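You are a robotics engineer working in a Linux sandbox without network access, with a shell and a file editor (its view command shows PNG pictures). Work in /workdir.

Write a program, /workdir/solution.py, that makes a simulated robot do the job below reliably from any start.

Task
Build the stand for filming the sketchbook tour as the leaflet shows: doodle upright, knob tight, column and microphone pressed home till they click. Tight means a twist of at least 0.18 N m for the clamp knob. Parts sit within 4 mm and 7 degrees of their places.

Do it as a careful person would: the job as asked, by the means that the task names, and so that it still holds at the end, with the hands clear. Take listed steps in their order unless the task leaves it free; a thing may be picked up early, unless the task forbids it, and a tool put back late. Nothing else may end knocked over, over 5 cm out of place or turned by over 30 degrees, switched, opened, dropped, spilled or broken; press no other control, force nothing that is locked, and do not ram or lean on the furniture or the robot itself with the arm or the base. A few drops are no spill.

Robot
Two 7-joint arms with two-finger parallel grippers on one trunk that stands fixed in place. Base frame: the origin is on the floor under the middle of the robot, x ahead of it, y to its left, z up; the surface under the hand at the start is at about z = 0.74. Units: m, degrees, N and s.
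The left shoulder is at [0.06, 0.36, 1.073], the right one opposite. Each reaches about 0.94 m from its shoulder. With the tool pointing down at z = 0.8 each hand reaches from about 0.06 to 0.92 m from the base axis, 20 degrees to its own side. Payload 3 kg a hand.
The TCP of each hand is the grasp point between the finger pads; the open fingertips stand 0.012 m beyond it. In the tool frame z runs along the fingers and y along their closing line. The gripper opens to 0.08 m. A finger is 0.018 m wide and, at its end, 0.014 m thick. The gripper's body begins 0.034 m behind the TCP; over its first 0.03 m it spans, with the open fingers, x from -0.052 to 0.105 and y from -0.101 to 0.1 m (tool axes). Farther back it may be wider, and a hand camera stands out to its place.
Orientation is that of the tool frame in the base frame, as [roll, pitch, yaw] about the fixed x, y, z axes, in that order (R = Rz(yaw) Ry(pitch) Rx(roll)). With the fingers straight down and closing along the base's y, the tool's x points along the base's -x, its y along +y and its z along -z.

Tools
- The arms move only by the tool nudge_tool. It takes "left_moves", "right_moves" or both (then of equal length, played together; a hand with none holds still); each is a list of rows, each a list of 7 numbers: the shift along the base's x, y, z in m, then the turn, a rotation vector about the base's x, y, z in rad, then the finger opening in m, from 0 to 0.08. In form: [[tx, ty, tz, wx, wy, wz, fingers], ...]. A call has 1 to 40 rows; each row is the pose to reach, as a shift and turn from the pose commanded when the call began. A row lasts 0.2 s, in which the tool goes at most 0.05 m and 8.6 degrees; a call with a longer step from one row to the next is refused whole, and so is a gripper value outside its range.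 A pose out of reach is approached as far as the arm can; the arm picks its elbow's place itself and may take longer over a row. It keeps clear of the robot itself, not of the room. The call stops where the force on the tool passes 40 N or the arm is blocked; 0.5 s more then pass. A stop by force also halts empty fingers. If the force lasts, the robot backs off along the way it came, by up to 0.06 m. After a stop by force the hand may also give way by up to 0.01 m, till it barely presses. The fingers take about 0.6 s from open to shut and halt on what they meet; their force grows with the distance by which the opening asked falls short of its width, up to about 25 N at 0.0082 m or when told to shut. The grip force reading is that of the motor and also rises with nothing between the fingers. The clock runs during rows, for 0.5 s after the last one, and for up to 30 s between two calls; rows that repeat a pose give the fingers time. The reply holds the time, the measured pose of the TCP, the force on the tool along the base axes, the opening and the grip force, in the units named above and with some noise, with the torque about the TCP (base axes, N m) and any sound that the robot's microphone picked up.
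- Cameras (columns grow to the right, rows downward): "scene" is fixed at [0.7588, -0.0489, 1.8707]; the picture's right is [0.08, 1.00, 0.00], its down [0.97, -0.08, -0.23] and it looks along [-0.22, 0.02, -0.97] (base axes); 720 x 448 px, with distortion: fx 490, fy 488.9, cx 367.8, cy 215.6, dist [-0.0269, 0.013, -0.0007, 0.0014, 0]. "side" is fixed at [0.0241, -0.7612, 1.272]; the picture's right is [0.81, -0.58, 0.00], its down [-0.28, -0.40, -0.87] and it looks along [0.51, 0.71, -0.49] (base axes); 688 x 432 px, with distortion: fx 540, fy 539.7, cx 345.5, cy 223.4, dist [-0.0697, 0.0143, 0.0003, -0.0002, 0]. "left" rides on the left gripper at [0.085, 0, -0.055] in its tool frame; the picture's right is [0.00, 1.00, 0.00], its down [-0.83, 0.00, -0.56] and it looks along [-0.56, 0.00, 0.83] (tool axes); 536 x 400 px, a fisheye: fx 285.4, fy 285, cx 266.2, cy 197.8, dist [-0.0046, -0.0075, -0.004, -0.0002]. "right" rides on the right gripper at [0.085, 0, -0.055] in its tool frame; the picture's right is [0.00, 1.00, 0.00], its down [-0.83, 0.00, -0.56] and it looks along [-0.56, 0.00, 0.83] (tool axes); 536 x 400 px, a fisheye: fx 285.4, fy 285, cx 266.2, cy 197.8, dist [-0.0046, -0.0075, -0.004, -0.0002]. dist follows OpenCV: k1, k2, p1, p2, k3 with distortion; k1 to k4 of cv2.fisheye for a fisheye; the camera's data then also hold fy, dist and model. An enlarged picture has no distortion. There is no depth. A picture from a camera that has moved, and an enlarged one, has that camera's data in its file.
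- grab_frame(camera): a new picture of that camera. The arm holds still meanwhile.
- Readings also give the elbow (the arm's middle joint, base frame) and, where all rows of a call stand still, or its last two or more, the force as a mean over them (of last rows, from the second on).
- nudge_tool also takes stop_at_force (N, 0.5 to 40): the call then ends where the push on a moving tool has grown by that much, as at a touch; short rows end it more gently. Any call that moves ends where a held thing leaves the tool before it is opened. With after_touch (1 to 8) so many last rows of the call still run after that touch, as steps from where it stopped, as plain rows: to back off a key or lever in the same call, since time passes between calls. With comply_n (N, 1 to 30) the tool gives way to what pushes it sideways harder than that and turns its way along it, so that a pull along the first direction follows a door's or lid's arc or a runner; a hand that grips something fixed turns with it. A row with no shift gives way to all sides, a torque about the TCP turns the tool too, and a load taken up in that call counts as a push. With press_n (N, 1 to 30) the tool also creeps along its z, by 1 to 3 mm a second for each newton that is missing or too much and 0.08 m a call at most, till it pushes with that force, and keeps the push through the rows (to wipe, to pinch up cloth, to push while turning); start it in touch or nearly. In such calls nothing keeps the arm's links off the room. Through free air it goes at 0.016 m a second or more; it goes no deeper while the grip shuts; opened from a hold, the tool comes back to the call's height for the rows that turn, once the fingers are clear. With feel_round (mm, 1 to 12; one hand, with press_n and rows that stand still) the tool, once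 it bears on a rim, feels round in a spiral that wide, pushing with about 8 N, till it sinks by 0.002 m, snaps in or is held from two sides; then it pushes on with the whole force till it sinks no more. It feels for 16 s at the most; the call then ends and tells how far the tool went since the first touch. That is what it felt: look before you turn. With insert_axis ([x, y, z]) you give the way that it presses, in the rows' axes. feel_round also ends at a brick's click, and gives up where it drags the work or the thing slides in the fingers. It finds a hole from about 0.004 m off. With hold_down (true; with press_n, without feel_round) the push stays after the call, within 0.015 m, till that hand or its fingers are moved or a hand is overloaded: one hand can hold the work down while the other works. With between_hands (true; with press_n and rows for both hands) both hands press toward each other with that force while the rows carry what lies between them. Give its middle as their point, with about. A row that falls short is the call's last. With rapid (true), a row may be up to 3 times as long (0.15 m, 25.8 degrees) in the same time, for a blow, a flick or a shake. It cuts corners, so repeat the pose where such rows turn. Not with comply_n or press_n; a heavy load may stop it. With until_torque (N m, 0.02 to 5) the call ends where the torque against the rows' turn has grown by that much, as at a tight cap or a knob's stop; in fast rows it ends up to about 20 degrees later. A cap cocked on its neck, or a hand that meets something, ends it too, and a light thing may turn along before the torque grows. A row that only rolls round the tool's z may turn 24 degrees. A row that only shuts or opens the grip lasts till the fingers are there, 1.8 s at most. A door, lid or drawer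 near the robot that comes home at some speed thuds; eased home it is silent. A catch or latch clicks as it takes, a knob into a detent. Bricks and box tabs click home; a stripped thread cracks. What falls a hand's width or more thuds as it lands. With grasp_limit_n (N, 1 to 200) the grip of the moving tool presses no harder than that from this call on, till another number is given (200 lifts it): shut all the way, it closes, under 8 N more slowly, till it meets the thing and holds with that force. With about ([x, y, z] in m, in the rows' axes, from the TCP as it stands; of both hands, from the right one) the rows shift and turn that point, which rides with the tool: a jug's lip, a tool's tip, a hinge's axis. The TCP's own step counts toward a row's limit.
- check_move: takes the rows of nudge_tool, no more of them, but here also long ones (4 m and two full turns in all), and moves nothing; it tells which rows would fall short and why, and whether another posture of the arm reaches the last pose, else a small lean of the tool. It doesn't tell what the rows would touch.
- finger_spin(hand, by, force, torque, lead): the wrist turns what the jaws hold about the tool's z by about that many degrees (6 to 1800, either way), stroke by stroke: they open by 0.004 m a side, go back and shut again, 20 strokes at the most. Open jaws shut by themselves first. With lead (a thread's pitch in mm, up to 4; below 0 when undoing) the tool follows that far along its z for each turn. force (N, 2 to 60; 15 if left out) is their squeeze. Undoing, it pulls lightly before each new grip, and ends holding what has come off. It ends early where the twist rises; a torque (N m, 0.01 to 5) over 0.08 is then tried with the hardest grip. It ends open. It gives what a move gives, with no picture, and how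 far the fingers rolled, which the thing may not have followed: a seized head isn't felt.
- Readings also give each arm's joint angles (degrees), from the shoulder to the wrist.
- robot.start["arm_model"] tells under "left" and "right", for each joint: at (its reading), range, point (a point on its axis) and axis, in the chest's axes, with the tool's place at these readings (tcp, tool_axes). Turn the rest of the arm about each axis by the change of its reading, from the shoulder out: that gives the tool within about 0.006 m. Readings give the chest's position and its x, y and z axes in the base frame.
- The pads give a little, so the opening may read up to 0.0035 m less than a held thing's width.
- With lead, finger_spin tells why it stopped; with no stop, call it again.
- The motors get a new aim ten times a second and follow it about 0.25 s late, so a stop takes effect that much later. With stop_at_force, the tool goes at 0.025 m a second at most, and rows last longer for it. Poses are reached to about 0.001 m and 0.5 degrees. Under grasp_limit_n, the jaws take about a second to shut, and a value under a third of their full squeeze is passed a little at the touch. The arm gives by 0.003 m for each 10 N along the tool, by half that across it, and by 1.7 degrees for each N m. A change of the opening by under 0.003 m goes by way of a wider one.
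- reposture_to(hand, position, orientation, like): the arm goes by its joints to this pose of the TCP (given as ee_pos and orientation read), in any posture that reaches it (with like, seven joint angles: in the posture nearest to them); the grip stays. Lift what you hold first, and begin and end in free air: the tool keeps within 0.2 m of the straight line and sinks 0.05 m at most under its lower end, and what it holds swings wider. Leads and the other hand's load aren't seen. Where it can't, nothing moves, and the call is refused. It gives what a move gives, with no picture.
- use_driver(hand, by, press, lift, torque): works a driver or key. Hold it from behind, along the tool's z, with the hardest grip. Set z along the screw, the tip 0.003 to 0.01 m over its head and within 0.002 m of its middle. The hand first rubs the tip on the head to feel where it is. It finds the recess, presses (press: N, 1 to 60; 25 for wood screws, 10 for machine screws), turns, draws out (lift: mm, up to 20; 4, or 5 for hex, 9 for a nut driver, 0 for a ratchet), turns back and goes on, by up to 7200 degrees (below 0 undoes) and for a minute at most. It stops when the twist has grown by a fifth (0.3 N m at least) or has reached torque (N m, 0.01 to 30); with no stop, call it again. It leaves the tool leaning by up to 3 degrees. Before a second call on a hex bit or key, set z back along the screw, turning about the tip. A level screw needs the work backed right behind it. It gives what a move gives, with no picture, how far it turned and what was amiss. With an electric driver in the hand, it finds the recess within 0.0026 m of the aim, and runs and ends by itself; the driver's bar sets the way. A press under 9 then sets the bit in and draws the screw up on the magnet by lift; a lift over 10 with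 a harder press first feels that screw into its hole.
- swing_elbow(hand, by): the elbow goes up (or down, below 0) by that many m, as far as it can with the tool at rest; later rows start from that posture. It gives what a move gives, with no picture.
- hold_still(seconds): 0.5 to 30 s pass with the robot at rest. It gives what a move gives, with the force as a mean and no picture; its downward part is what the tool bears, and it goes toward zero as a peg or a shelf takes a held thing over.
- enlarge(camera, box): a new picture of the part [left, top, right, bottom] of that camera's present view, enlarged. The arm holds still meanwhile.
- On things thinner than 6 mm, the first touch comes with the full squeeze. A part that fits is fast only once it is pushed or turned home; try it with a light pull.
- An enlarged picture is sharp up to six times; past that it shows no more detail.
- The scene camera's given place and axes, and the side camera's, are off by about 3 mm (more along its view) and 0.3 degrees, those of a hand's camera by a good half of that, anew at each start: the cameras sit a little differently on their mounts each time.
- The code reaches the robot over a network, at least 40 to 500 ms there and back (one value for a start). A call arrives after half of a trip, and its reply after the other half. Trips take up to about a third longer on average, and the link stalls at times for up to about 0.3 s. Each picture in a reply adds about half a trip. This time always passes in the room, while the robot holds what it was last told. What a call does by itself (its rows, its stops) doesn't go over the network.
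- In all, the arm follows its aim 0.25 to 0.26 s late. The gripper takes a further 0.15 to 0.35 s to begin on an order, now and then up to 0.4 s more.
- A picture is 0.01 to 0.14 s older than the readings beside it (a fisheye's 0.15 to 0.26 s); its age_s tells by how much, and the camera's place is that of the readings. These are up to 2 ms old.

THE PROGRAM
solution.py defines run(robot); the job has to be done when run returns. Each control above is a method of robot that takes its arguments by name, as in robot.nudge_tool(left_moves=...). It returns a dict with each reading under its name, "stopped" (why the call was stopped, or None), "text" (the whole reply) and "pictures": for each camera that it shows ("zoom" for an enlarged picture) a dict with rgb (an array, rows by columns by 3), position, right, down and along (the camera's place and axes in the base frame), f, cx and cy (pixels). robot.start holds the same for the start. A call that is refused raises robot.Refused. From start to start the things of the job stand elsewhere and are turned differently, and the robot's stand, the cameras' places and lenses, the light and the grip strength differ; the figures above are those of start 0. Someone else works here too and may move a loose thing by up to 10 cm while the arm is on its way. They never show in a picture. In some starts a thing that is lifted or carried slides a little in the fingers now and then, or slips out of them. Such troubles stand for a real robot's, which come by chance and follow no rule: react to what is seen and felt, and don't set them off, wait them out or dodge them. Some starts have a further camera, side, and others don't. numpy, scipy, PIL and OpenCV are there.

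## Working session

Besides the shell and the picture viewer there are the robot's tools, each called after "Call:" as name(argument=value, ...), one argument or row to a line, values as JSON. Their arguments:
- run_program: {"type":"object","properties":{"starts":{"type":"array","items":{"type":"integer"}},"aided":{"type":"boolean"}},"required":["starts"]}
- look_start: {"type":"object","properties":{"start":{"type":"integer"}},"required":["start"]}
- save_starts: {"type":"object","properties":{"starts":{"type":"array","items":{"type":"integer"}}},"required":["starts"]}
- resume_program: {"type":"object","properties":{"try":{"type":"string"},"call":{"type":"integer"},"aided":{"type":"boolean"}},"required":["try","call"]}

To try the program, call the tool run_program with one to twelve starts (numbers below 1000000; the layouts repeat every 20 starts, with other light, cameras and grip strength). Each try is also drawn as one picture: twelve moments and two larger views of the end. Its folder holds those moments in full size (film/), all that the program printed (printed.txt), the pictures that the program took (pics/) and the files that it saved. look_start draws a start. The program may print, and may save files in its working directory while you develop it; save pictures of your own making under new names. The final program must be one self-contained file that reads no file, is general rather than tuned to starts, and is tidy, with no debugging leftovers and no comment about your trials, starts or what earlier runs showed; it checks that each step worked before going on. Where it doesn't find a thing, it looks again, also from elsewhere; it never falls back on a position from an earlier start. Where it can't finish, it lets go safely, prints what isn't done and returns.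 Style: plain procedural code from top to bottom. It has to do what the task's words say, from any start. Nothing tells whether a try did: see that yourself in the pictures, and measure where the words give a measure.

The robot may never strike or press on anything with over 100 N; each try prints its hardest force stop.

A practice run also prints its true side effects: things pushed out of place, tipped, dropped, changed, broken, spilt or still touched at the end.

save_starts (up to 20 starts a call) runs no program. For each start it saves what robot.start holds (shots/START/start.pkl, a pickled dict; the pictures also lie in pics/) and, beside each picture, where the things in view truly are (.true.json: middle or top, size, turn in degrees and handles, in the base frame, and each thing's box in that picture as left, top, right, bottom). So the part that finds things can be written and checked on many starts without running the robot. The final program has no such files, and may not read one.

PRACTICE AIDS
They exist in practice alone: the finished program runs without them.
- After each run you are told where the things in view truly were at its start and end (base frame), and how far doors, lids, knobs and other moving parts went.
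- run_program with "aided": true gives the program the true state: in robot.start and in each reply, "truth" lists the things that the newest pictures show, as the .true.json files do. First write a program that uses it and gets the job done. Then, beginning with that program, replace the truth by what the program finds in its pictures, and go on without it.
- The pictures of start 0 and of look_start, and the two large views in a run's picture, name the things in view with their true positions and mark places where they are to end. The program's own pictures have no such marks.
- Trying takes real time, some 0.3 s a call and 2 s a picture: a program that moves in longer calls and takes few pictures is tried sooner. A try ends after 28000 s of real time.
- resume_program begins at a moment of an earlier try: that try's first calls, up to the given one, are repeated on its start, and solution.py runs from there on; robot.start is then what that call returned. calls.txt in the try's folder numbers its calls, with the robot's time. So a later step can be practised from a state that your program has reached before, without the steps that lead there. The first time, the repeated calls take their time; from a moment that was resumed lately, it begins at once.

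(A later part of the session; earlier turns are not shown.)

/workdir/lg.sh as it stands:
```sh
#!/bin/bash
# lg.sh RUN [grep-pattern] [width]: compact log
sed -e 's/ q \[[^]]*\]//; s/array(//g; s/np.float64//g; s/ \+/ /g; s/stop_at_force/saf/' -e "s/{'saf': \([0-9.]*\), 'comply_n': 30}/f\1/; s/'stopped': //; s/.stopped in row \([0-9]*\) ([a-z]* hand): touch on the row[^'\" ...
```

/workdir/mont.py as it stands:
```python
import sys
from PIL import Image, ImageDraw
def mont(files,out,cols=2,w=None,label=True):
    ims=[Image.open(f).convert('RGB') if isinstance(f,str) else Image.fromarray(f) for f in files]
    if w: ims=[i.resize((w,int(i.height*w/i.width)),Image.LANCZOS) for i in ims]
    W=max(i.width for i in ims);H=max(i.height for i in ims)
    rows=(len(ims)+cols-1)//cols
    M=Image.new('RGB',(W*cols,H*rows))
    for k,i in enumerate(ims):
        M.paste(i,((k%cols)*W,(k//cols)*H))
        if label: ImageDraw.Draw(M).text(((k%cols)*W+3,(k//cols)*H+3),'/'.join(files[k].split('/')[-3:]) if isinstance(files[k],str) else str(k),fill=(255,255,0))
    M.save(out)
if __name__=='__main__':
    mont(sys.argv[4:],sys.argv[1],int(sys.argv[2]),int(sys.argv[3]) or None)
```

```bash
cd /workdir; ./lg.sh 015_start25 . 160 | awk '/slipped out of the fingers/{n++} n==2' | grep -E 'fit|plan|TRUE|over|SETB' | grep -v 'take_stock\|refresh' | head -24 | cut -c1-150; ./lg.sh 015_start25 'take_stock micro|sight micro' 150 | head -8; ls runs/015_start25/v/ | grep -E 'sits_well_arm.jpg|scene.jpg' | head -8 | tr '\n' ' '; python3 mont.py pics/m.jpg 3 520 runs/015_start25/v/046_recognise_battery.jpg runs/015_start25/v/428_sits_well_arm.jpg runs/015_start25/v/434_sits_well_arm.jpg
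```

```text
SETBACK the arm slipped out of the fingers
fit recognise arm v [394, 397] x4 score 0.32 moved [-1.96 1.39 -9.36] [2.35 1.68 -0.45] err [-1.5 1. -13.5]
fit recognise arm v [394, 397] x8 score 0.36 moved [-1.46 1.93 -3.7] [17.09 -6.86 -2.33] err [-1.5 1.6 -13.8]
fit look_round arm v [400, 403] x4 score 0.48 moved [-0.05 -0.36 0.1] [-0.11 1.03 -0.05] err [-0.6 1. -0.1]
plan arm ('right', 'stand', 'cost 2.6', 'tcp', [-50. , 0. , 16.3]), 'pick', [-27., 0., 3.]), 'place', [180., -0., 0.]), 'fall', (0.0))
fit recognise arm v [406] x4 score 0.56 moved [-0.13 -0.17 0.82] [-0.48 1.17 0.17] err [-0.7 0.8 0.7]
fit recognise arm v [406] x8 score 0.56 moved [-0.41 -0.15 -5.25] [12.28 -5.35 -0.64] err [-0.7 0.8 0.6]
plan arm ('right', 'stand', 'cost 1.8', 'tcp', [-50., 0., 14.]), 'pick', [-27., -0., 4.]), 'place', [180., -0., 0.]), 'fall', (0.0))
fit recognise arm v [406, 409] x4 score 0.52 moved [0.07 0.11 0.17] [0.68 -0.52 0.2] err [-0.7 1. 0.9]
fit recognise arm v [406, 409] x8 score 0.52 moved [-0.34 0.07 -5.8] [13.26 -6.87 -0.63] err [-0.7 0.9 0.9]
plan arm ('right', 'stand', 'cost 1.8', 'tcp', [-50., 0., 14.]), 'pick', [-27., 0., 3.]), 'place', [180., -0., 0.]), 'fall', (0.0))
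fit pick_up arm v [415] x1 score 0.61 moved [0.18 0.37 0.81] [0.02 -0.37 0.06] err [-0.5 1.3 1.7]
fit measure_grip arm v [417] x1 score 0.54 moved [-0.51 0.46 -0.25] [-0.16 -0.55 0.02] err [-0. 1.1 1.1]
fit measure_grip arm v [422] x1 score 0.58 moved [0.06 -0.42 -0.06] [-0.05 0.45 -0.06] err [-0. 0.2 1.]
fit check_grip arm v [422] x6 score 0.61 moved [0.1 -0.44 -0.22] [-0.11 0.56 -0.08] err [0. 0.3 1.1]
fit check_grip arm v [422] x12 score 0.60 moved [0.28 -0.45 -0.39] [-0.11 0.65 -0.09] err [0.2 0.3 1.3]
fit refit_parent column v [423] x1 score 0.18 moved [0.05 0.05 -0.] [-0. 0. 0.] err [-0.4 1.2 0.7]
fit refit_parent column v [423] x1 score 0.39 moved [-2.18 0.37 0.] [-0. -0. 0.02] err [-2.6 1.5 0.7]
 over [0.1 0.2 36.3] [-0.2 0.2 0.2]
 over [2.7 -0.7 1.1] [-0. -0.4 0.1]
fit sits_well arm v [428] x4 score 0.45 moved [1.28 -0.7 -2.4] [0.15 -5.21 0.05] err [-1.5 0.6 0.9]
fit sits_well arm v [428, 431, 434] x6 score 0.52 moved [2.56 -0.52 -2.37] [0.38 -4.68 0.23] err [-0.2 0.8 0.9]
fit measure_stand base v [437, 440] x1 score 0.70 moved [0.34 0.91 0.05] [-0. -0. -0.03] err [0.5 0.8 0.5]
SETBACK the arm does not sit in its place
sight microphone scene [('0.70', [0.582, -0.089, 0.764], 1.0), ('0.45', [0.807, -0.441, 0.764], 1.0)]
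fit take_stock microphone v [None] x1 score 0.70 moved [0.02 -0.01 -0.02] [-0.11 -0.15 0.01] err [1. -0.9 3.2]
fit take_stock microphone v [None] x1 score 0.70 moved [0.02 -0.01 -0.02] [-0.12 -0.15 0.01] err [1. -0.9 3.2]
fit take_stock microphone v [None] x1 score 0.00 moved [-0.04 0.07 0.] [-0.06 0.26 0.03] err [-100. -2.8 14.2]
sight microphone scene [('0.77', [0.684, -0.086, 0.754], 0.1), ('0.58', [0.677, -0.091, 0.764], 1.0)]
fit take_stock microphone v [None] x1 score 0.78 moved [0.23 0.36 0.02] [-0.1 0.13 -1.12] err [1.3 0. 1.6]
fit take_stock microphone v [None] x1 score 0.79 moved [0.88 -1.67 -0.06] [-0.08 0.15 -0.27] err [1. 0.2 0.2]
fit take_stock microphone v [None] x1 score 0.79 moved [0.89 -1.66 -0.06] [-0.08 0.14 -0.29] err [1. 0.2 0.2]
015_scene.jpg 057_scene.jpg 098_scene.jpg 134_scene.jpg 198_scene.jpg 391_scene.jpg 428_sits_well_arm.jpg 434_sits_well_arm.jpg 
```

View /workdir/pics/m.jpg

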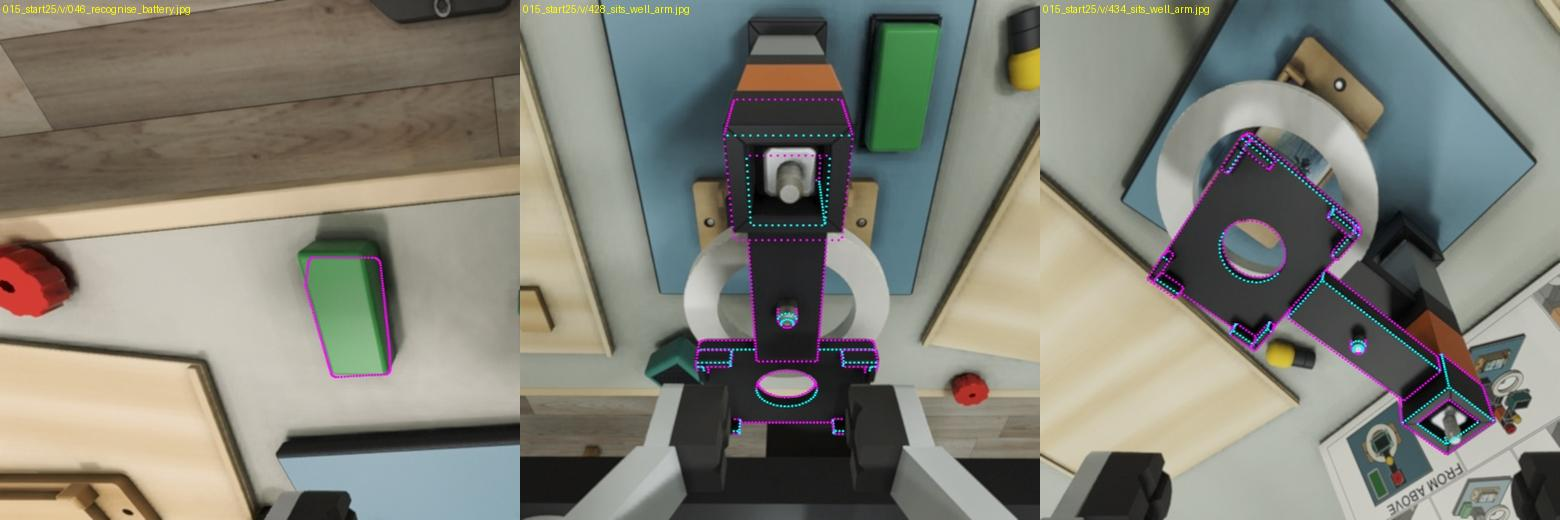

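```bash
cd /workdir; ./lg.sh 015_start25 . 140 | awk '/===== column/,/===== arm/' | grep -E 'microphone|=====|^plan' | cut -c1-140 | head -30; ./lg.sh 015_start25 . 140 | awk '/===== long/,/===== ring/' | grep '#' | head -22 | cut -c1-110; ls runs/015_start25/v/*refit_parent_column.jpg; python3 mont.py pics/m.jpg 3 520 $(ls runs/015_start25/v/*refit_parent_column.jpg | head -4) $(ls runs/015_start25/v/*recognise_longspacer.jpg | head -2)
```

```text
===== column at call 229 cpu 122
plan column ('left', 'stand', 'cost 6.2', 'tcp', [-0. , 2.6, 91.5]), 'pick', [-92., 30., 3.]), 'place', [-90., -60., -0.]), 'fall', (0.0))
plan column ('left', 'stand', 'cost 7.7', 'tcp', [0. , 5.2, 78.]), 'pick', [-89., 33., -2.]), 'place', [-90., -60., -0.]), 'fall', (0.0))
plan column ('left', 'stand', 'cost 6.1', 'tcp', [0. , 2.6, 91.5]), 'pick', [-90., 30., -3.]), 'place', [-90., -60., -0.]), 'fall', (0.0))
plan column ('left', 'stand', 'cost 6.1', 'tcp', [0. , 2.6, 91.5]), 'pick', [-90., 30., -4.]), 'place', [-90., -60., -0.]), 'fall', (0.0))
===== long spacer at call 263 cpu 161
plan long spacer ('right', 'stand', 'cost 15.0', 'tcp', [-5.7, 0. , 60.7]), 'pick', [244., 40., -25.]), 'place', [180., 0., -45.]), 'fall', 
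plan long spacer ('right', 'ASIDE', 'cost 1.3', 'tcp', [0., 0., 50.]), 'pick', [-28., 3., 1.]), 'place', [90., 0., -0.]), 'fall', (0.0))
plan long spacer ('left', 'stand', 'cost 7.9', 'tcp', [-5.7, 0. , 60.7]), 'pick', [-180., -0., -45.]), 'place', [-180., 0., -45.]), 'fall', 
fit refresh_neighbours microphone v [269] x1 score 0.81 moved [-0.95 2.21 -1.34] [-0.32 0.58 -1.07] err [0.1 1.9 0.3]
plan long spacer ('right', 'ASIDE', 'cost 1.5', 'tcp', [0., 0., 50.]), 'pick', [-26., -0., -0.]), 'place', [90., 0., -0.]), 'fall', (0.0))
plan long spacer ('right', 'ASIDE', 'cost 1.6', 'tcp', [0., 0., 55.]), 'pick', [-27., -0., 0.]), 'place', [90., 0., -0.]), 'fall', (0.0))
plan long spacer ('left', 'stand', 'cost 7.9', 'tcp', [-5.7, 0. , 60.7]), 'pick', [-180., -0., -45.]), 'place', [-180., 0., -45.]), 'fall', 
plan long spacer ('left', 'stand', 'cost 8.0', 'tcp', [-5.7, 0. , 60.7]), 'pick', [-179., 1., -45.]), 'place', [-180., 0., -45.]), 'fall', (
plan long spacer ('left', 'stand', 'cost 7.9', 'tcp', [-5.7, 0. , 60.7]), 'pick', [-179., 1., -45.]), 'place', [-180., 0., -45.]), 'fall', (
===== ring light at call 314 cpu 169
plan ring light ('left', 'stand', 'cost 4.9', 'tcp', [-40.8, 0. , 16.1]), 'pick', [-180., 0., -15.]), 'place', [-180., 0., -15.]), 'fall', (
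plan ring light ('left', 'stand', 'cost 4.8', 'tcp', [-40.8, 0. , 16.1]), 'pick', [-180., 0., -14.]), 'place', [-180., 0., -15.]), 'fall', (
plan ring light ('left', 'stand', 'cost 4.7', 'tcp', [-40.2, 0. , 13.7]), 'pick', [-181., -0., -15.]), 'place', [-180., 0., -15.]), 'fall', 
===== short spacer at call 338 cpu 172
plan short spacer ('right', 'stand', 'cost 2.5', 'tcp', [-0., 0., 30.]), 'pick', [-2., 0., -0.]), 'place', [90., -0., 0.]), 'fall', (7.5))
plan short spacer ('right', 'stand', 'cost 2.5', 'tcp', [-0., 0., 30.]), 'pick', [-2., -0., -0.]), 'place', [90., -0., 0.]), 'fall', (7.5))
plan short spacer ('right', 'stand', 'cost 2.5', 'tcp', [-0., 0., 30.]), 'pick', [-2., -0., -0.]), 'place', [90., -0., 0.]), 'fall', (7.5))
===== arm at call 364 cpu 174
 #265 t470.7 l 26 [269.4 621.4 1097.8 29.9 -0. -0.1] F [0.4, 1.4, 0.1] o 0.0227 
 #267 t475.2 r 19 [700.2 -147.5 897.6 -28. 2.8 1.1] F [-0.3, -0.2, -0.1] o 0.0796 
 #268 t476.4 r 3 [702.1 -157.1 898.8 -27.5 2.8 1.1] F [-0.2, -0.8, 0.4] o 0.0796 
 #271 t478.7 r 5 [736.4 -82.8 869.2 -26.3 -0. -0.1] F [-0.2, -0.1, 0.2] o 0.0398 
 #273 t480.4 r 3 [736.6 -82.5 869.4 -26.3 -0. -0.1] F [0.0, -0.1, -0.2] o 0.0398 
 #274 t482.6 r 8 f6 [736.5 -78.4 845.3 -26.8 -0. -0.1] F [-0.9, 0.2, 0.5] o 0.0398 
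 #275 t486.0 r 14 f6 [736.7 -77.7 795.8 -26.8 -0.5 0.1] F [-0.1, -0.5, -0.2] o 0.0398 
 #277 t487.8 r 3 [736.7 -77.7 795.7 -26.8 -0.2 0.7] F [0.6, 0.3, 0.2] o 0.0257 
 #279 t491.1 r 13 f12 [736.7 -78.4 840.7 -26.8 -0.2 0.7] F [-0.5, 0.0, -0.3] o 0.0257 
 #281 t497.6 r 29 [418.7 -0.5 826.1 89.8 1.2 0.3] F [0.2, -0.1, -0.2] o 0.0256 
 #283 t499.5 r 4 f6 [420. 0.3 814.9 90.2 0.2 0.3] F [-0.1, 0.3, -1.0] o 0.0256 
 #284 t500.5 r 2 f6 [420.5 -1.2 814.9 89.7 0.2 0.3] F [0.3, 0.7, -0.4] o 0.0256 
 #285 t501.4 r 2 f6 [420.4 -1.1 813.7 89.7 0.2 0.3] F [0.2, 0.0, 0.1] o 0.0256 
 #286 t504.2 r 13 f3 [420.4 -0.5 795.4 89.7 0.2 0.3] F [-0.1, 0.3, 0.9] o 0.0256 {T12, 'stopped in row 12 (rig
 #287 t505.6 r 3 [420.4 -0.5 795.4 89.7 0.2 0.3] F [0.7, 1.0, -0.1] o 0.0325 
 #288 t508.4 r 11 f6 [420.9 -0.2 835.7 89.7 0.2 0.3] F [0.1, 1.0, 0.2] o 0.0325 
 #290 t514.9 r 28 [272.4 -619.2 1099.3 -30. -0.2 -0.1] F [0.4, 0.4, 1.1] o 0.0325 
 #292 t521.6 l 30 [322.4 205. 1178.3 -132.1 0.1 -34.5] F [0.2, 0.3, 0.6] o 0.08 
 #293 t525.8 l 18 [337. 79.5 880. -180.3 -0.4 -45.3] F [-0.5, 0.6, 0.1] o 0.08 
 #296 t527.8 l 5 [361. -4. 854.1 -179.4 0.6 -45.1] F [-0.6, 0.2, 0.5] o 0.04 
 #298 t529.5 l 3 [361. -3.9 854.2 -179.4 0.5 -45.1] F [-0.3, -0.2, 0.1] o 0.04 
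 #299 t531.7 l 8 f6 [380. -1.4 835.5 -178.9 0.9 -45.1] F [0.1, 0.0, 0.4] o 0.04 
runs/015_start25/v/308_refit_parent_column.jpg
runs/015_start25/v/333_refit_parent_column.jpg
runs/015_start25/v/359_refit_parent_column.jpg
runs/015_start25/v/423_refit_parent_column.jpg
runs/015_start25/v/476_refit_parent_column.jpg
runs/015_start25/v/532_refit_parent_column.jpg
runs/015_start25/v/589_refit_parent_column.jpg
runs/015_start25/v/645_refit_parent_column.jpg
runs/015_start25/v/699_refit_parent_column.jpg
runs/015_start25/v/757_refit_parent_column.jpg
runs/015_start25/v/813_refit_parent_column.jpg
runs/015_start25/v/869_refit_parent_column.jpg
runs/015_start25/v/926_refit_parent_column.jpg
runs/015_start25/v/983_refit_parent_column.jpg
```

View /workdir/pics/m.jpg

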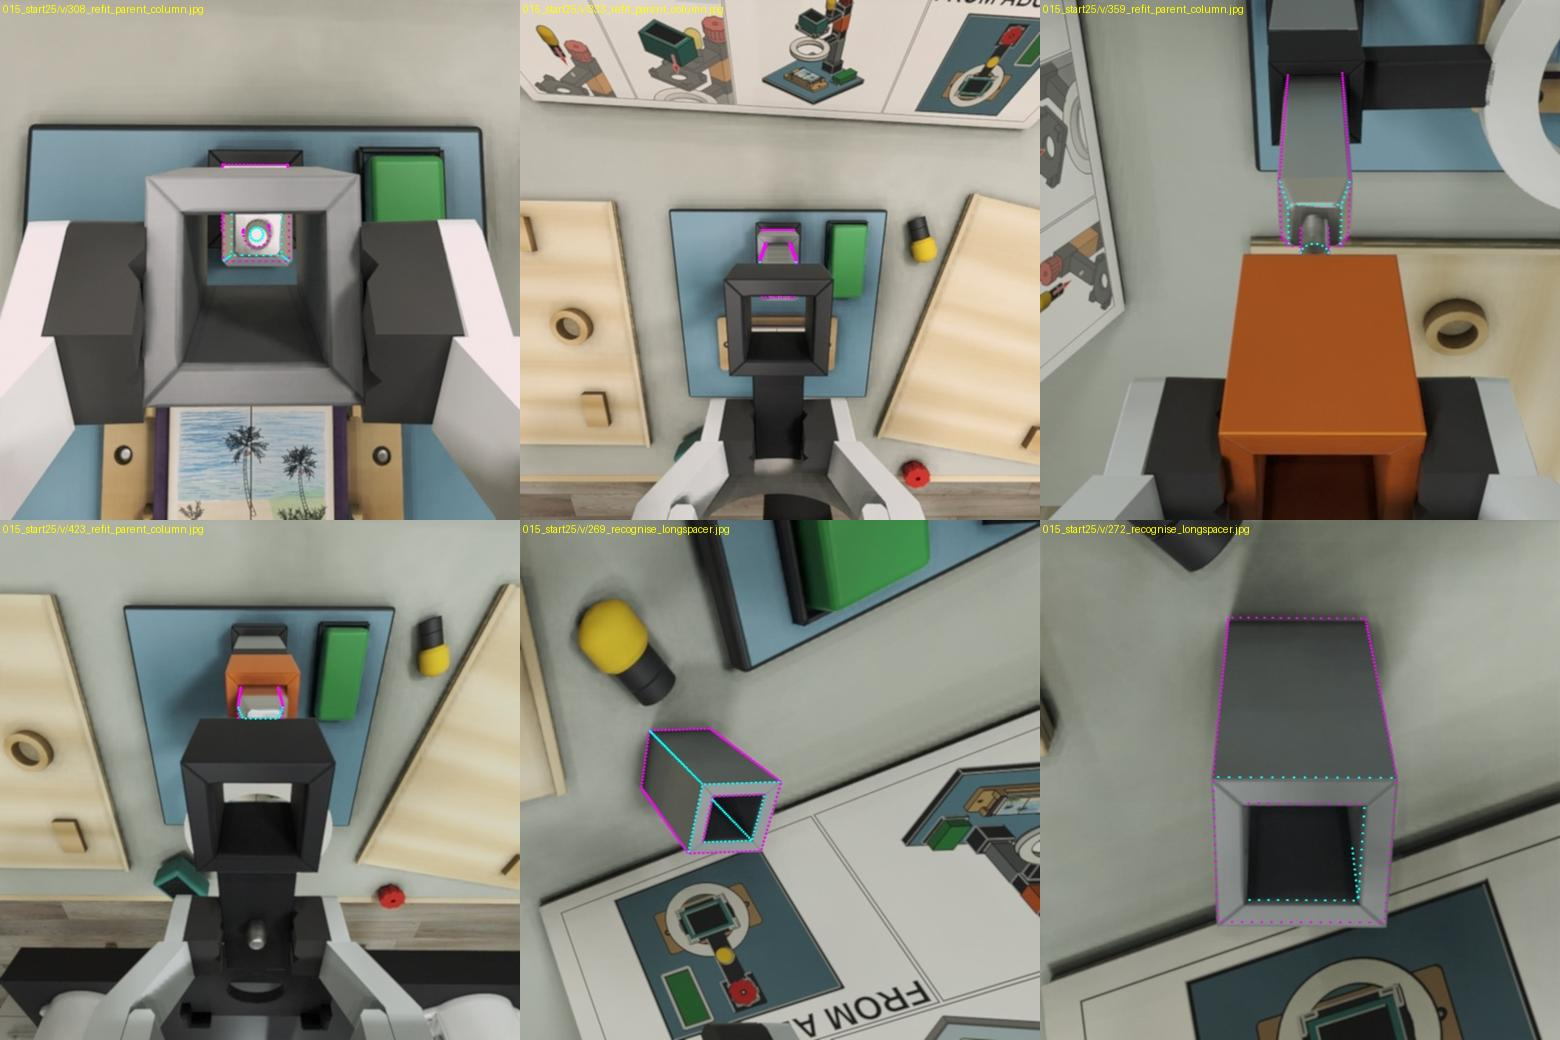

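```bash
cd /workdir && wc -l dev/*.py && cat mk.sh && cat dev/p1_geom.py dev/p1b_parts.py
```

```text
    36 dev/col.py
   100 dev/dbg.py
    30 dev/dims.py
    11 dev/e1.py
    38 dev/e2.py
    28 dev/e3.py
    28 dev/e4.py
    28 dev/e5.py
    25 dev/e6.py
    36 dev/fitbase.py
    67 dev/fitdims.py
    36 dev/lib0.py
    21 dev/o2.py
    16 dev/off.py
    28 dev/ortho.py
   175 dev/p1_geom.py
   108 dev/p1b_parts.py
   380 dev/p2_see.py
   291 dev/p3_robot.py
   342 dev/p4_find.py
   277 dev/p5_plan.py
   381 dev/p6_job.py
    59 dev/refit.py
    18 dev/t_cal.py
    28 dev/t_plan.py
    20 dev/t_search.py
    10 dev/vw.py
  2617 total
#!/bin/bash
# mk.sh [final]  builds solution.py
cd /workdir/dev
cat p1_geom.py p1b_parts.py p2_see.py p3_robot.py p4_find.py p5_plan.py p6_job.py > ../solution.py
[ "$1" = final ] || cat dbg.py >> ../solution.py
[ -n "$2" ] && echo "RESUME='$2'" >> ../solution.py
python3 -m py_compile ../solution.py && wc -l ../solution.py
from types import SimpleNamespace

import cv2
import numpy as np
from scipy.spatial import cKDTree
from scipy.spatial.transform import Rotation

MM = 0.001
UP = np.array([0.0, 0.0, 1.0])


# ---------------------------------------------------------------- poses

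def pose(place=(0, 0, 0), turn=(0, 0, 0)):
    """4x4 pose from a place (m) and a rotation vector (degrees)."""
    T = np.eye(4)
    T[:3, :3] = Rotation.from_rotvec(np.radians(turn)).as_matrix()
    T[:3, 3] = place
    return T


def inverse(T):
    out = np.eye(4)
    out[:3, :3] = T[:3, :3].T
    out[:3, 3] = -T[:3, :3].T @ T[:3, 3]
    return out


def carry(T, points):
    return np.asarray(points) @ T[:3, :3].T + T[:3, 3]


def shifted(T, by):
    out = T.copy()
    out[:3, 3] += by
    return out


def levelled(T):
    return pose(T[:3, 3], (0, 0, np.degrees(np.arctan2(T[1, 0], T[0, 0]))))


def turn_between(A, B):
    """Rotation vector (rad, base axes) that takes the orientation of A to that of B."""
    return Rotation.from_matrix(B[:3, :3] @ A[:3, :3].T).as_rotvec()


def degrees_between(A, B):
    return np.degrees(np.linalg.norm(turn_between(A, B)))


def distance(A, B):
    return np.linalg.norm(A[:3, 3] - B[:3, 3])


def nudged(T, step, about):
    """T after a small shift and turn (six numbers) about a point."""
    out = np.eye(4)
    out[:3, :3] = Rotation.from_rotvec(step[3:]).as_matrix()
    out[:3, 3] = about + step[:3] - out[:3, :3] @ about
    return out @ T


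def unit(v):
    return v / np.maximum(np.linalg.norm(v, axis=-1, keepdims=True), 1e-12)


# ---------------------------------------------------------------- shapes (sizes in mm)

def solid(colour, levels, x=0.0, y=0.0):
    """A skin over a run of rounded rectangles (half x, half y, corner radius, z), from below, outside first.

    The colour is one name, or one for each band between two levels."""
    widest = max(level[2] for level in levels)
    steps = 0 if widest == 0 else 2 if widest < 2.2 else 4 if widest < 20 else 10
    rings = []
    for a, b, r, z in levels:
        ring = []
        for corner, (sx, sy) in enumerate([(1, 1), (-1, 1), (-1, -1), (1, -1)]):
            for angle in np.radians(90 * corner + np.linspace(0, 90, steps + 1)):
                ring.append([x + sx * (a - r) + r * np.cos(angle), y + sy * (b - r) + r * np.sin(angle), z])
        rings.append(ring)
    return colour, np.array(rings) * MM


def block(colour, a, b, low, high, x=0.0, y=0.0, r=0.0):
    return solid(colour, [(0, 0, 0, low), (a, b, r, low), (a, b, r, high), (0, 0, 0, high)], x, y)


def turned(colour, profile, x=0.0, y=0.0):
    return solid(colour, [(r, r, r, z) for r, z in profile], x, y)


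def square(colour, profile, x=0.0, y=0.0):
    return solid(colour, [(a, a, 0, z) for a, z in profile], x, y)


def tapered(colour, levels):
    """A block whose sides may slope, from levels (x, x, y, y, z) listed from below."""
    rings = []
    for xa, xb, ya, yb, z in levels:
        (x0, x1), (y0, y1) = sorted((xa, xb)), sorted((ya, yb))
        rings.append([[x1, y1, z], [x0, y1, z], [x0, y0, z], [x1, y0, z]])
    rings = np.array(rings) * MM
    ends = np.repeat(rings.mean(1, keepdims=True), 4, 1)
    return colour, np.concatenate([ends[:1], rings, ends[-1:]])


def fluted(colour, profile):
    """A round thing with nine lobes."""
    angles = np.radians(np.arange(0, 360, 40)[:, None] + [-13.3, -8.3, 8.3, 13.3]).ravel()
    outline = np.column_stack([np.cos(angles), np.sin(angles), 0 * angles]) * np.tile([0.917, 1, 1, 0.917], 9)[:, None]
    return colour, np.array([r * outline + z * UP for r, z in profile]) * MM


def pillow(colour, a, b, low, high, r):
    """A block with all its edges rounded."""
    arc = [(r * (1 - np.sin(t)), r * (1 - np.cos(t))) for t in np.radians([0, 22.5, 45, 67.5, 90])]
    lower = [(a - d, b - d, r - d, low + h) for d, h in arc]
    upper = [(a - d, b - d, r - d, high - h) for d, h in arc[::-1]]
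    return solid(colour, [(0, 0, 0, low)] + lower + upper + [(0, 0, 0, high)])


def build_model(solids, spacing=1.5):
    """Faces, sample points on edges and sample points on faces of a list of solids."""
    faces, normals, colours = [], [], []
    points, tangents, sides, skin, skin_face = [], [], [], [], []
    for colour, rings in solids:
        fresh = np.linalg.norm(rings - np.roll(rings, 1, 1), axis=2).max(0) > 1e-7
        rings = rings[:, fresh]
        count, around = rings.shape[:2]
        index = -np.ones((count, around), int)
        for i in range(count - 1):
            for j in range(around):
                k = (j + 1) % around
                quad = np.array([rings[i, j], rings[i, k], rings[i + 1, k], rings[i + 1, j]])
                normal = np.cross(quad[2] - quad[0], quad[3] - quad[1])
                if np.linalg.norm(normal) < 1e-12:
                    continue
                index[i, j] = len(faces)
                amount = int(np.linalg.norm(normal) / 2 / (2 * spacing * MM) ** 2 + len(faces) * 0.618 % 1)
                u, v = ((np.arange(amount)[:, None] + len(faces)) * [0.7549, 0.5698] % 1).T
                w0, w1 = np.linalg.norm(quad[1] - quad[0]), np.linalg.norm(quad[2] - quad[3])
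                if abs(w1 - w0) > 1e-6:
                    v = (np.sqrt(w0 ** 2 + v * (w1 ** 2 - w0 ** 2)) - w0) / (w1 - w0)
                skin.extend(np.stack([(1 - u) * (1 - v), u * (1 - v), u * v, (1 - u) * v], 1) @ quad)
                skin_face += [len(faces)] * amount
                faces.append(quad)
                normals.append(unit(normal))
                colours.append(colour if isinstance(colour, str) else colour[i])
        if np.allclose(rings[0], rings[-1]):
            index[-1] = index[-2]
        for i in range(count - 1):
            for j in range(around):
                across = (rings[i, j], rings[i, (j + 1) % around], index[i, j], index[i - 1, j])
                along = (rings[i, j], rings[i + 1, j], index[i, j], index[i, j - 1])
                for start, end, one, other in (across, along):
                    length = np.linalg.norm(end - start)
                    if one < 0 or other < 0 or length < 1e-5 or normals[one] @ normals[other] > 0.9999:
                        continue
                    amount = max(1, round(length / (spacing * MM)))
                    for t in (np.arange(amount) + 0.5) / amount:
                        points.append(start + t * (end - start))
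                        tangents.append((end - start) / amount)
                        sides.append((one, other))
    model = dict(faces=faces, normals=normals, colours=colours, points=points, tangents=tangents,
                 sides=sides, skin=skin, skin_face=skin_face)
    model = {key: np.array(value) for key, value in model.items()}
    model['crease'] = np.einsum('ij,ij->i', *model['normals'][model['sides'].T]) < 0.85
    corners = model['faces'].reshape(-1, 3)
    model['middle'] = (corners.min(0) + corners.max(0)) / 2
    model['half'] = corners.max(0) - model['middle']
    model['shell'] = np.concatenate([model['skin'], model['points'][::2]])
    model['radius'] = np.linalg.norm(corners - model['middle'], axis=1).max()
    return model


def sleeve(colour, height):
    return square([colour, colour, colour, 'hole'], [(8.7, 0), (13, 0), (13, height), (8.7, height), (8.7, 0)])


def pin(low, high, x, y):
    return turned('steel', [(2.9, low), (2.9, high - 1.5), (1.9, high), (0, high)], x, y)


def brackets(colour, a, b, thick, long, low, high, x=0.0):
    """Four corner angles."""
    out = []
    for sx, sy in [(1, 1), (1, -1), (-1, 1), (-1, -1)]:
        out.append(block(colour, thick / 2, long / 2, low, high, x + sx * (a - thick / 2), sy * (b - long / 2)))
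        out.append(block(colour, (long - thick) / 2, thick / 2, low, high,
                         x + sx * (a - (long + thick) / 2), sy * (b - thick / 2)))
    return out


def leaning_sheet(colour, half_width, foot, top, height):
    _, rings = block(colour, 1.5, half_width, 0, height)
    rings[..., 0] += foot * MM + rings[..., 2] * (top - foot) / height
    return colour, rings


def gripper_model(opening):
    """The fingers and the palm as they hide things from the hand's camera, in the tool frame."""
    half = opening / MM / 2
    levels = [(11.5, 10, 27, -38), (11.5, 10, 27, -23), (9.5, 7, 15.5, -5.1), (9.5, 0, 15.5, -5), (9.5, 0, 15.5, 11.5)]
    fingers = [tapered('black', [(-x, x, side * (half + inner), side * (half + outer), z)
                                 for x, inner, outer, z in levels]) for side in (1, -1)]
    return build_model(fingers + [block('grey', 21, 100, -90, -36)], 20)


# Every part has its origin on its underside, and the axes that it has in the finished stand:
# z up, x from the book toward the column.
BOARD = [block('board', 140, 130, 0, 6), block('board', 140, 2, 6, 10, y=128), block('board', 140, 2, 6, 10, y=-128)]
SOLIDS = {
    'base': [block('black', 100, 100, 0, 13.7, r=2), block('blue', 98, 98, 13.7, 14.3),
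             square('black', [(0, 14.3), (19, 14.3), (19, 43.6), (10.3, 43.6), (8.8, 41.2), (8.8, 14.4)], 70.7),
             solid('black', [(35.1, 18.2, 0, 14.3), (35.1, 18.2, 0, 21.6), (34.6, 17.5, 0, 21.6), (32.5, 15.3, 0, 18.5),
                             (32.5, 15.3, 0, 14.3)], 55.2, -62.1),
             pin(14.3, 22, -30, 51.4), pin(14.3, 22, -30, -51.4)],
    'battery': [pillow('green', 32, 15, 0, 20, 2.7)],
    'rest': [block('wood', 29.1, 59.3, 0, 9, r=4), block('wood', 22.2, 34.9, 9, 17.2),
             *[turned('hole', [(3.7, 9), (3.7, 9.1), (0, 9.1)], 0, y) for y in (51.5, -51.5)],
             *brackets('wood', 29.2, 41.9, 3.8, 12, 9, 20.2)],
    'book': [block('purple', 24.5, 37, 0, 2.2, r=3), block('page', 22.5, 31.1, 2.2, 6.5)],
    'column': [square('steel', [(0, 0), (6.5, 0), (8, 2.6), (8, 26.3), (12.8, 26.3), (12.8, 30.2), (7.6, 30.2),
                                (7.6, 161.3), (5.6, 167.6), (0, 167.6)]),
               turned('steel', [(2.9, 167.6), (2.9, 177), (1.4, 179.3), (0, 179.3)])],
    'long spacer': [sleeve('grey', 60)],
    'ring light': [sleeve('black', 22), block('black', 19, 7.8, 0, 11.3, -32),
                   turned('white', [(34, 2.9), (50.1, 2.9), (50.1, 11.3), (34, 11.3), (34, 2.9)], -99.8)],
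    'short spacer': [sleeve('orange', 35)],
    'arm': [sleeve('black', 22), block('black', 31, 10.8, 0, 10, -44), pin(10, 16.8, -48, 0),
            solid('black', [(12.4, 12.4, 12.4, 0), (25, 33.1, 2, 0), (25, 33.1, 2, 4.4), (12.4, 12.4, 12.4, 4.4),
                            (12.4, 12.4, 12.4, 0)], -100.3),
            *brackets('black', 24.6, 32.6, 2.4, 12.3, 4.4, 10, -100.3)],
    'knob': [turned('red', [(3.3, 6), (3.3, 0), (12, 0), (12, 6)]), fluted('red', [(3.4, 6), (16, 6), (16, 18), (3.4, 18), (3.4, 6)])],
    'microphone': [turned('black', [(0, 0), (8, 0), (8, 20)]),
                   turned('yellow', [(0, 20), (8.6, 20), (10.6, 23), (10.6, 34), (9.7, 37.3), (7.8, 39.6), (4.6, 41.3),
                                     (0, 42)])],
    'camera': [turned('black', [(0, 0), (11.4, 0), (11.4, 10.4)]), pillow('teal', 20.1, 28, 10.4, 36.5, 4.3),
               block('black', 15.1, 22, 36.5, 36.7)],
    'left board': BOARD + [block('board', 16, 5, 6, 15, 110, 45), block('board', 16, 5, 6, 15, 110, -45),
                           block('board', 22, 12, 6, 14, -85, -75),
                           turned('board', [(19, 6), (19, 18), (12, 18), (12, 6)], 19, -70)],
    'right board': BOARD,
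    'leaflet': [leaning_sheet('paper', 210, -95, 44, 265)],
}

# Ranges of log(red / green), log(blue / green) and log brightness, where the table top has TABLE_COLOUR.
TABLE_COLOUR = np.array([135.0, 138.0, 125.0])
COLOURS = {
    'black': [(-0.10, 0.10), (-0.15, 0.05), (2.6, 4.2)],
    'blue': [(-0.36, -0.16), (0.02, 0.15), (4.1, 5.2)],
    'board': [(0.04, 0.16), (-0.34, -0.16), (4.5, 5.4)],
    'green': [(-1.20, -0.42), (-0.95, -0.38), (3.3, 4.9)],
    'grey': [(-0.06, 0.05), (-0.11, 0.03), (3.4, 4.85)],
    'hole': [(-0.20, 0.80), (-0.70, 0.05), (2.6, 4.3)],
    'orange': [(0.42, 1.00), (-0.95, -0.33), (3.2, 5.1)],
    'page': [(-0.28, 0.08), (-0.18, 0.14), (4.5, 5.6)],
    'paper': [(-0.04, 0.04), (-0.09, 0.00), (4.9, 5.6)],
    'purple': [(0.08, 0.35), (0.08, 0.50), (3.0, 4.5)],
    'red': [(0.70, 1.60), (-0.22, 0.03), (3.3, 5.0)],
    'steel': [(-0.04, 0.15), (-0.33, 0.03), (4.2, 5.7)],
    'teal': [(-0.90, -0.28), (-0.22, -0.02), (3.4, 4.9)],
    'white': [(-0.03, 0.03), (-0.09, 0.01), (4.9, 5.7)],
    'wood': [(0.11, 0.28), (-0.50, -0.26), (3.9, 5.2)],
    'yellow': [(0.08, 0.38), (-1.70, -0.80), (3.8, 5.3)],
}
SHADES = {'black': -1, 'blue': 1, 'white': 1, 'page': 1}
MODELS = {name: build_model(solids, 3.0 if 'board' in name else 5.0 if name == 'leaflet' else 1.5)
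          for name, solids in SOLIDS.items()}
SKETCHES = {name: build_model(solids, 1.8 + 60 * MODELS[name]['radius']) for name, solids in SOLIDS.items()}

# Turn about z (degrees) after which a thing looks the same; 0 for round ones.
PERIOD = {'base': 360, 'battery': 180, 'rest': 180, 'book': 180, 'column': 90, 'long spacer': 90, 'ring light': 360,
          'short spacer': 90, 'arm': 360, 'knob': 40, 'microphone': 0, 'camera': 180, 'left board': 360,
          'right board': 180, 'leaflet': 360}

# The turns (degrees) in which a part can rest other than upright.
TUMBLES = {'battery': [(90, 0, 0)], 'rest': [(180, 0, 0)], 'book': [(180, 0, 0)], 'column': [(90, 0, 0)],
           'long spacer': [(90, 0, 0)], 'ring light': [(179.9, 0, 6.5)], 'short spacer': [(90, 0, 0)],
           'arm': [(179.8, 0, 8.6)], 'knob': [(90, 0, 0), (180, 0, 0)], 'microphone': [(84, 0, 0)],
           'camera': [(32, 0, 0), (0, 51, 0), (90, 0, 0), (0, 90, 0), (180, 0, 0)]}
```

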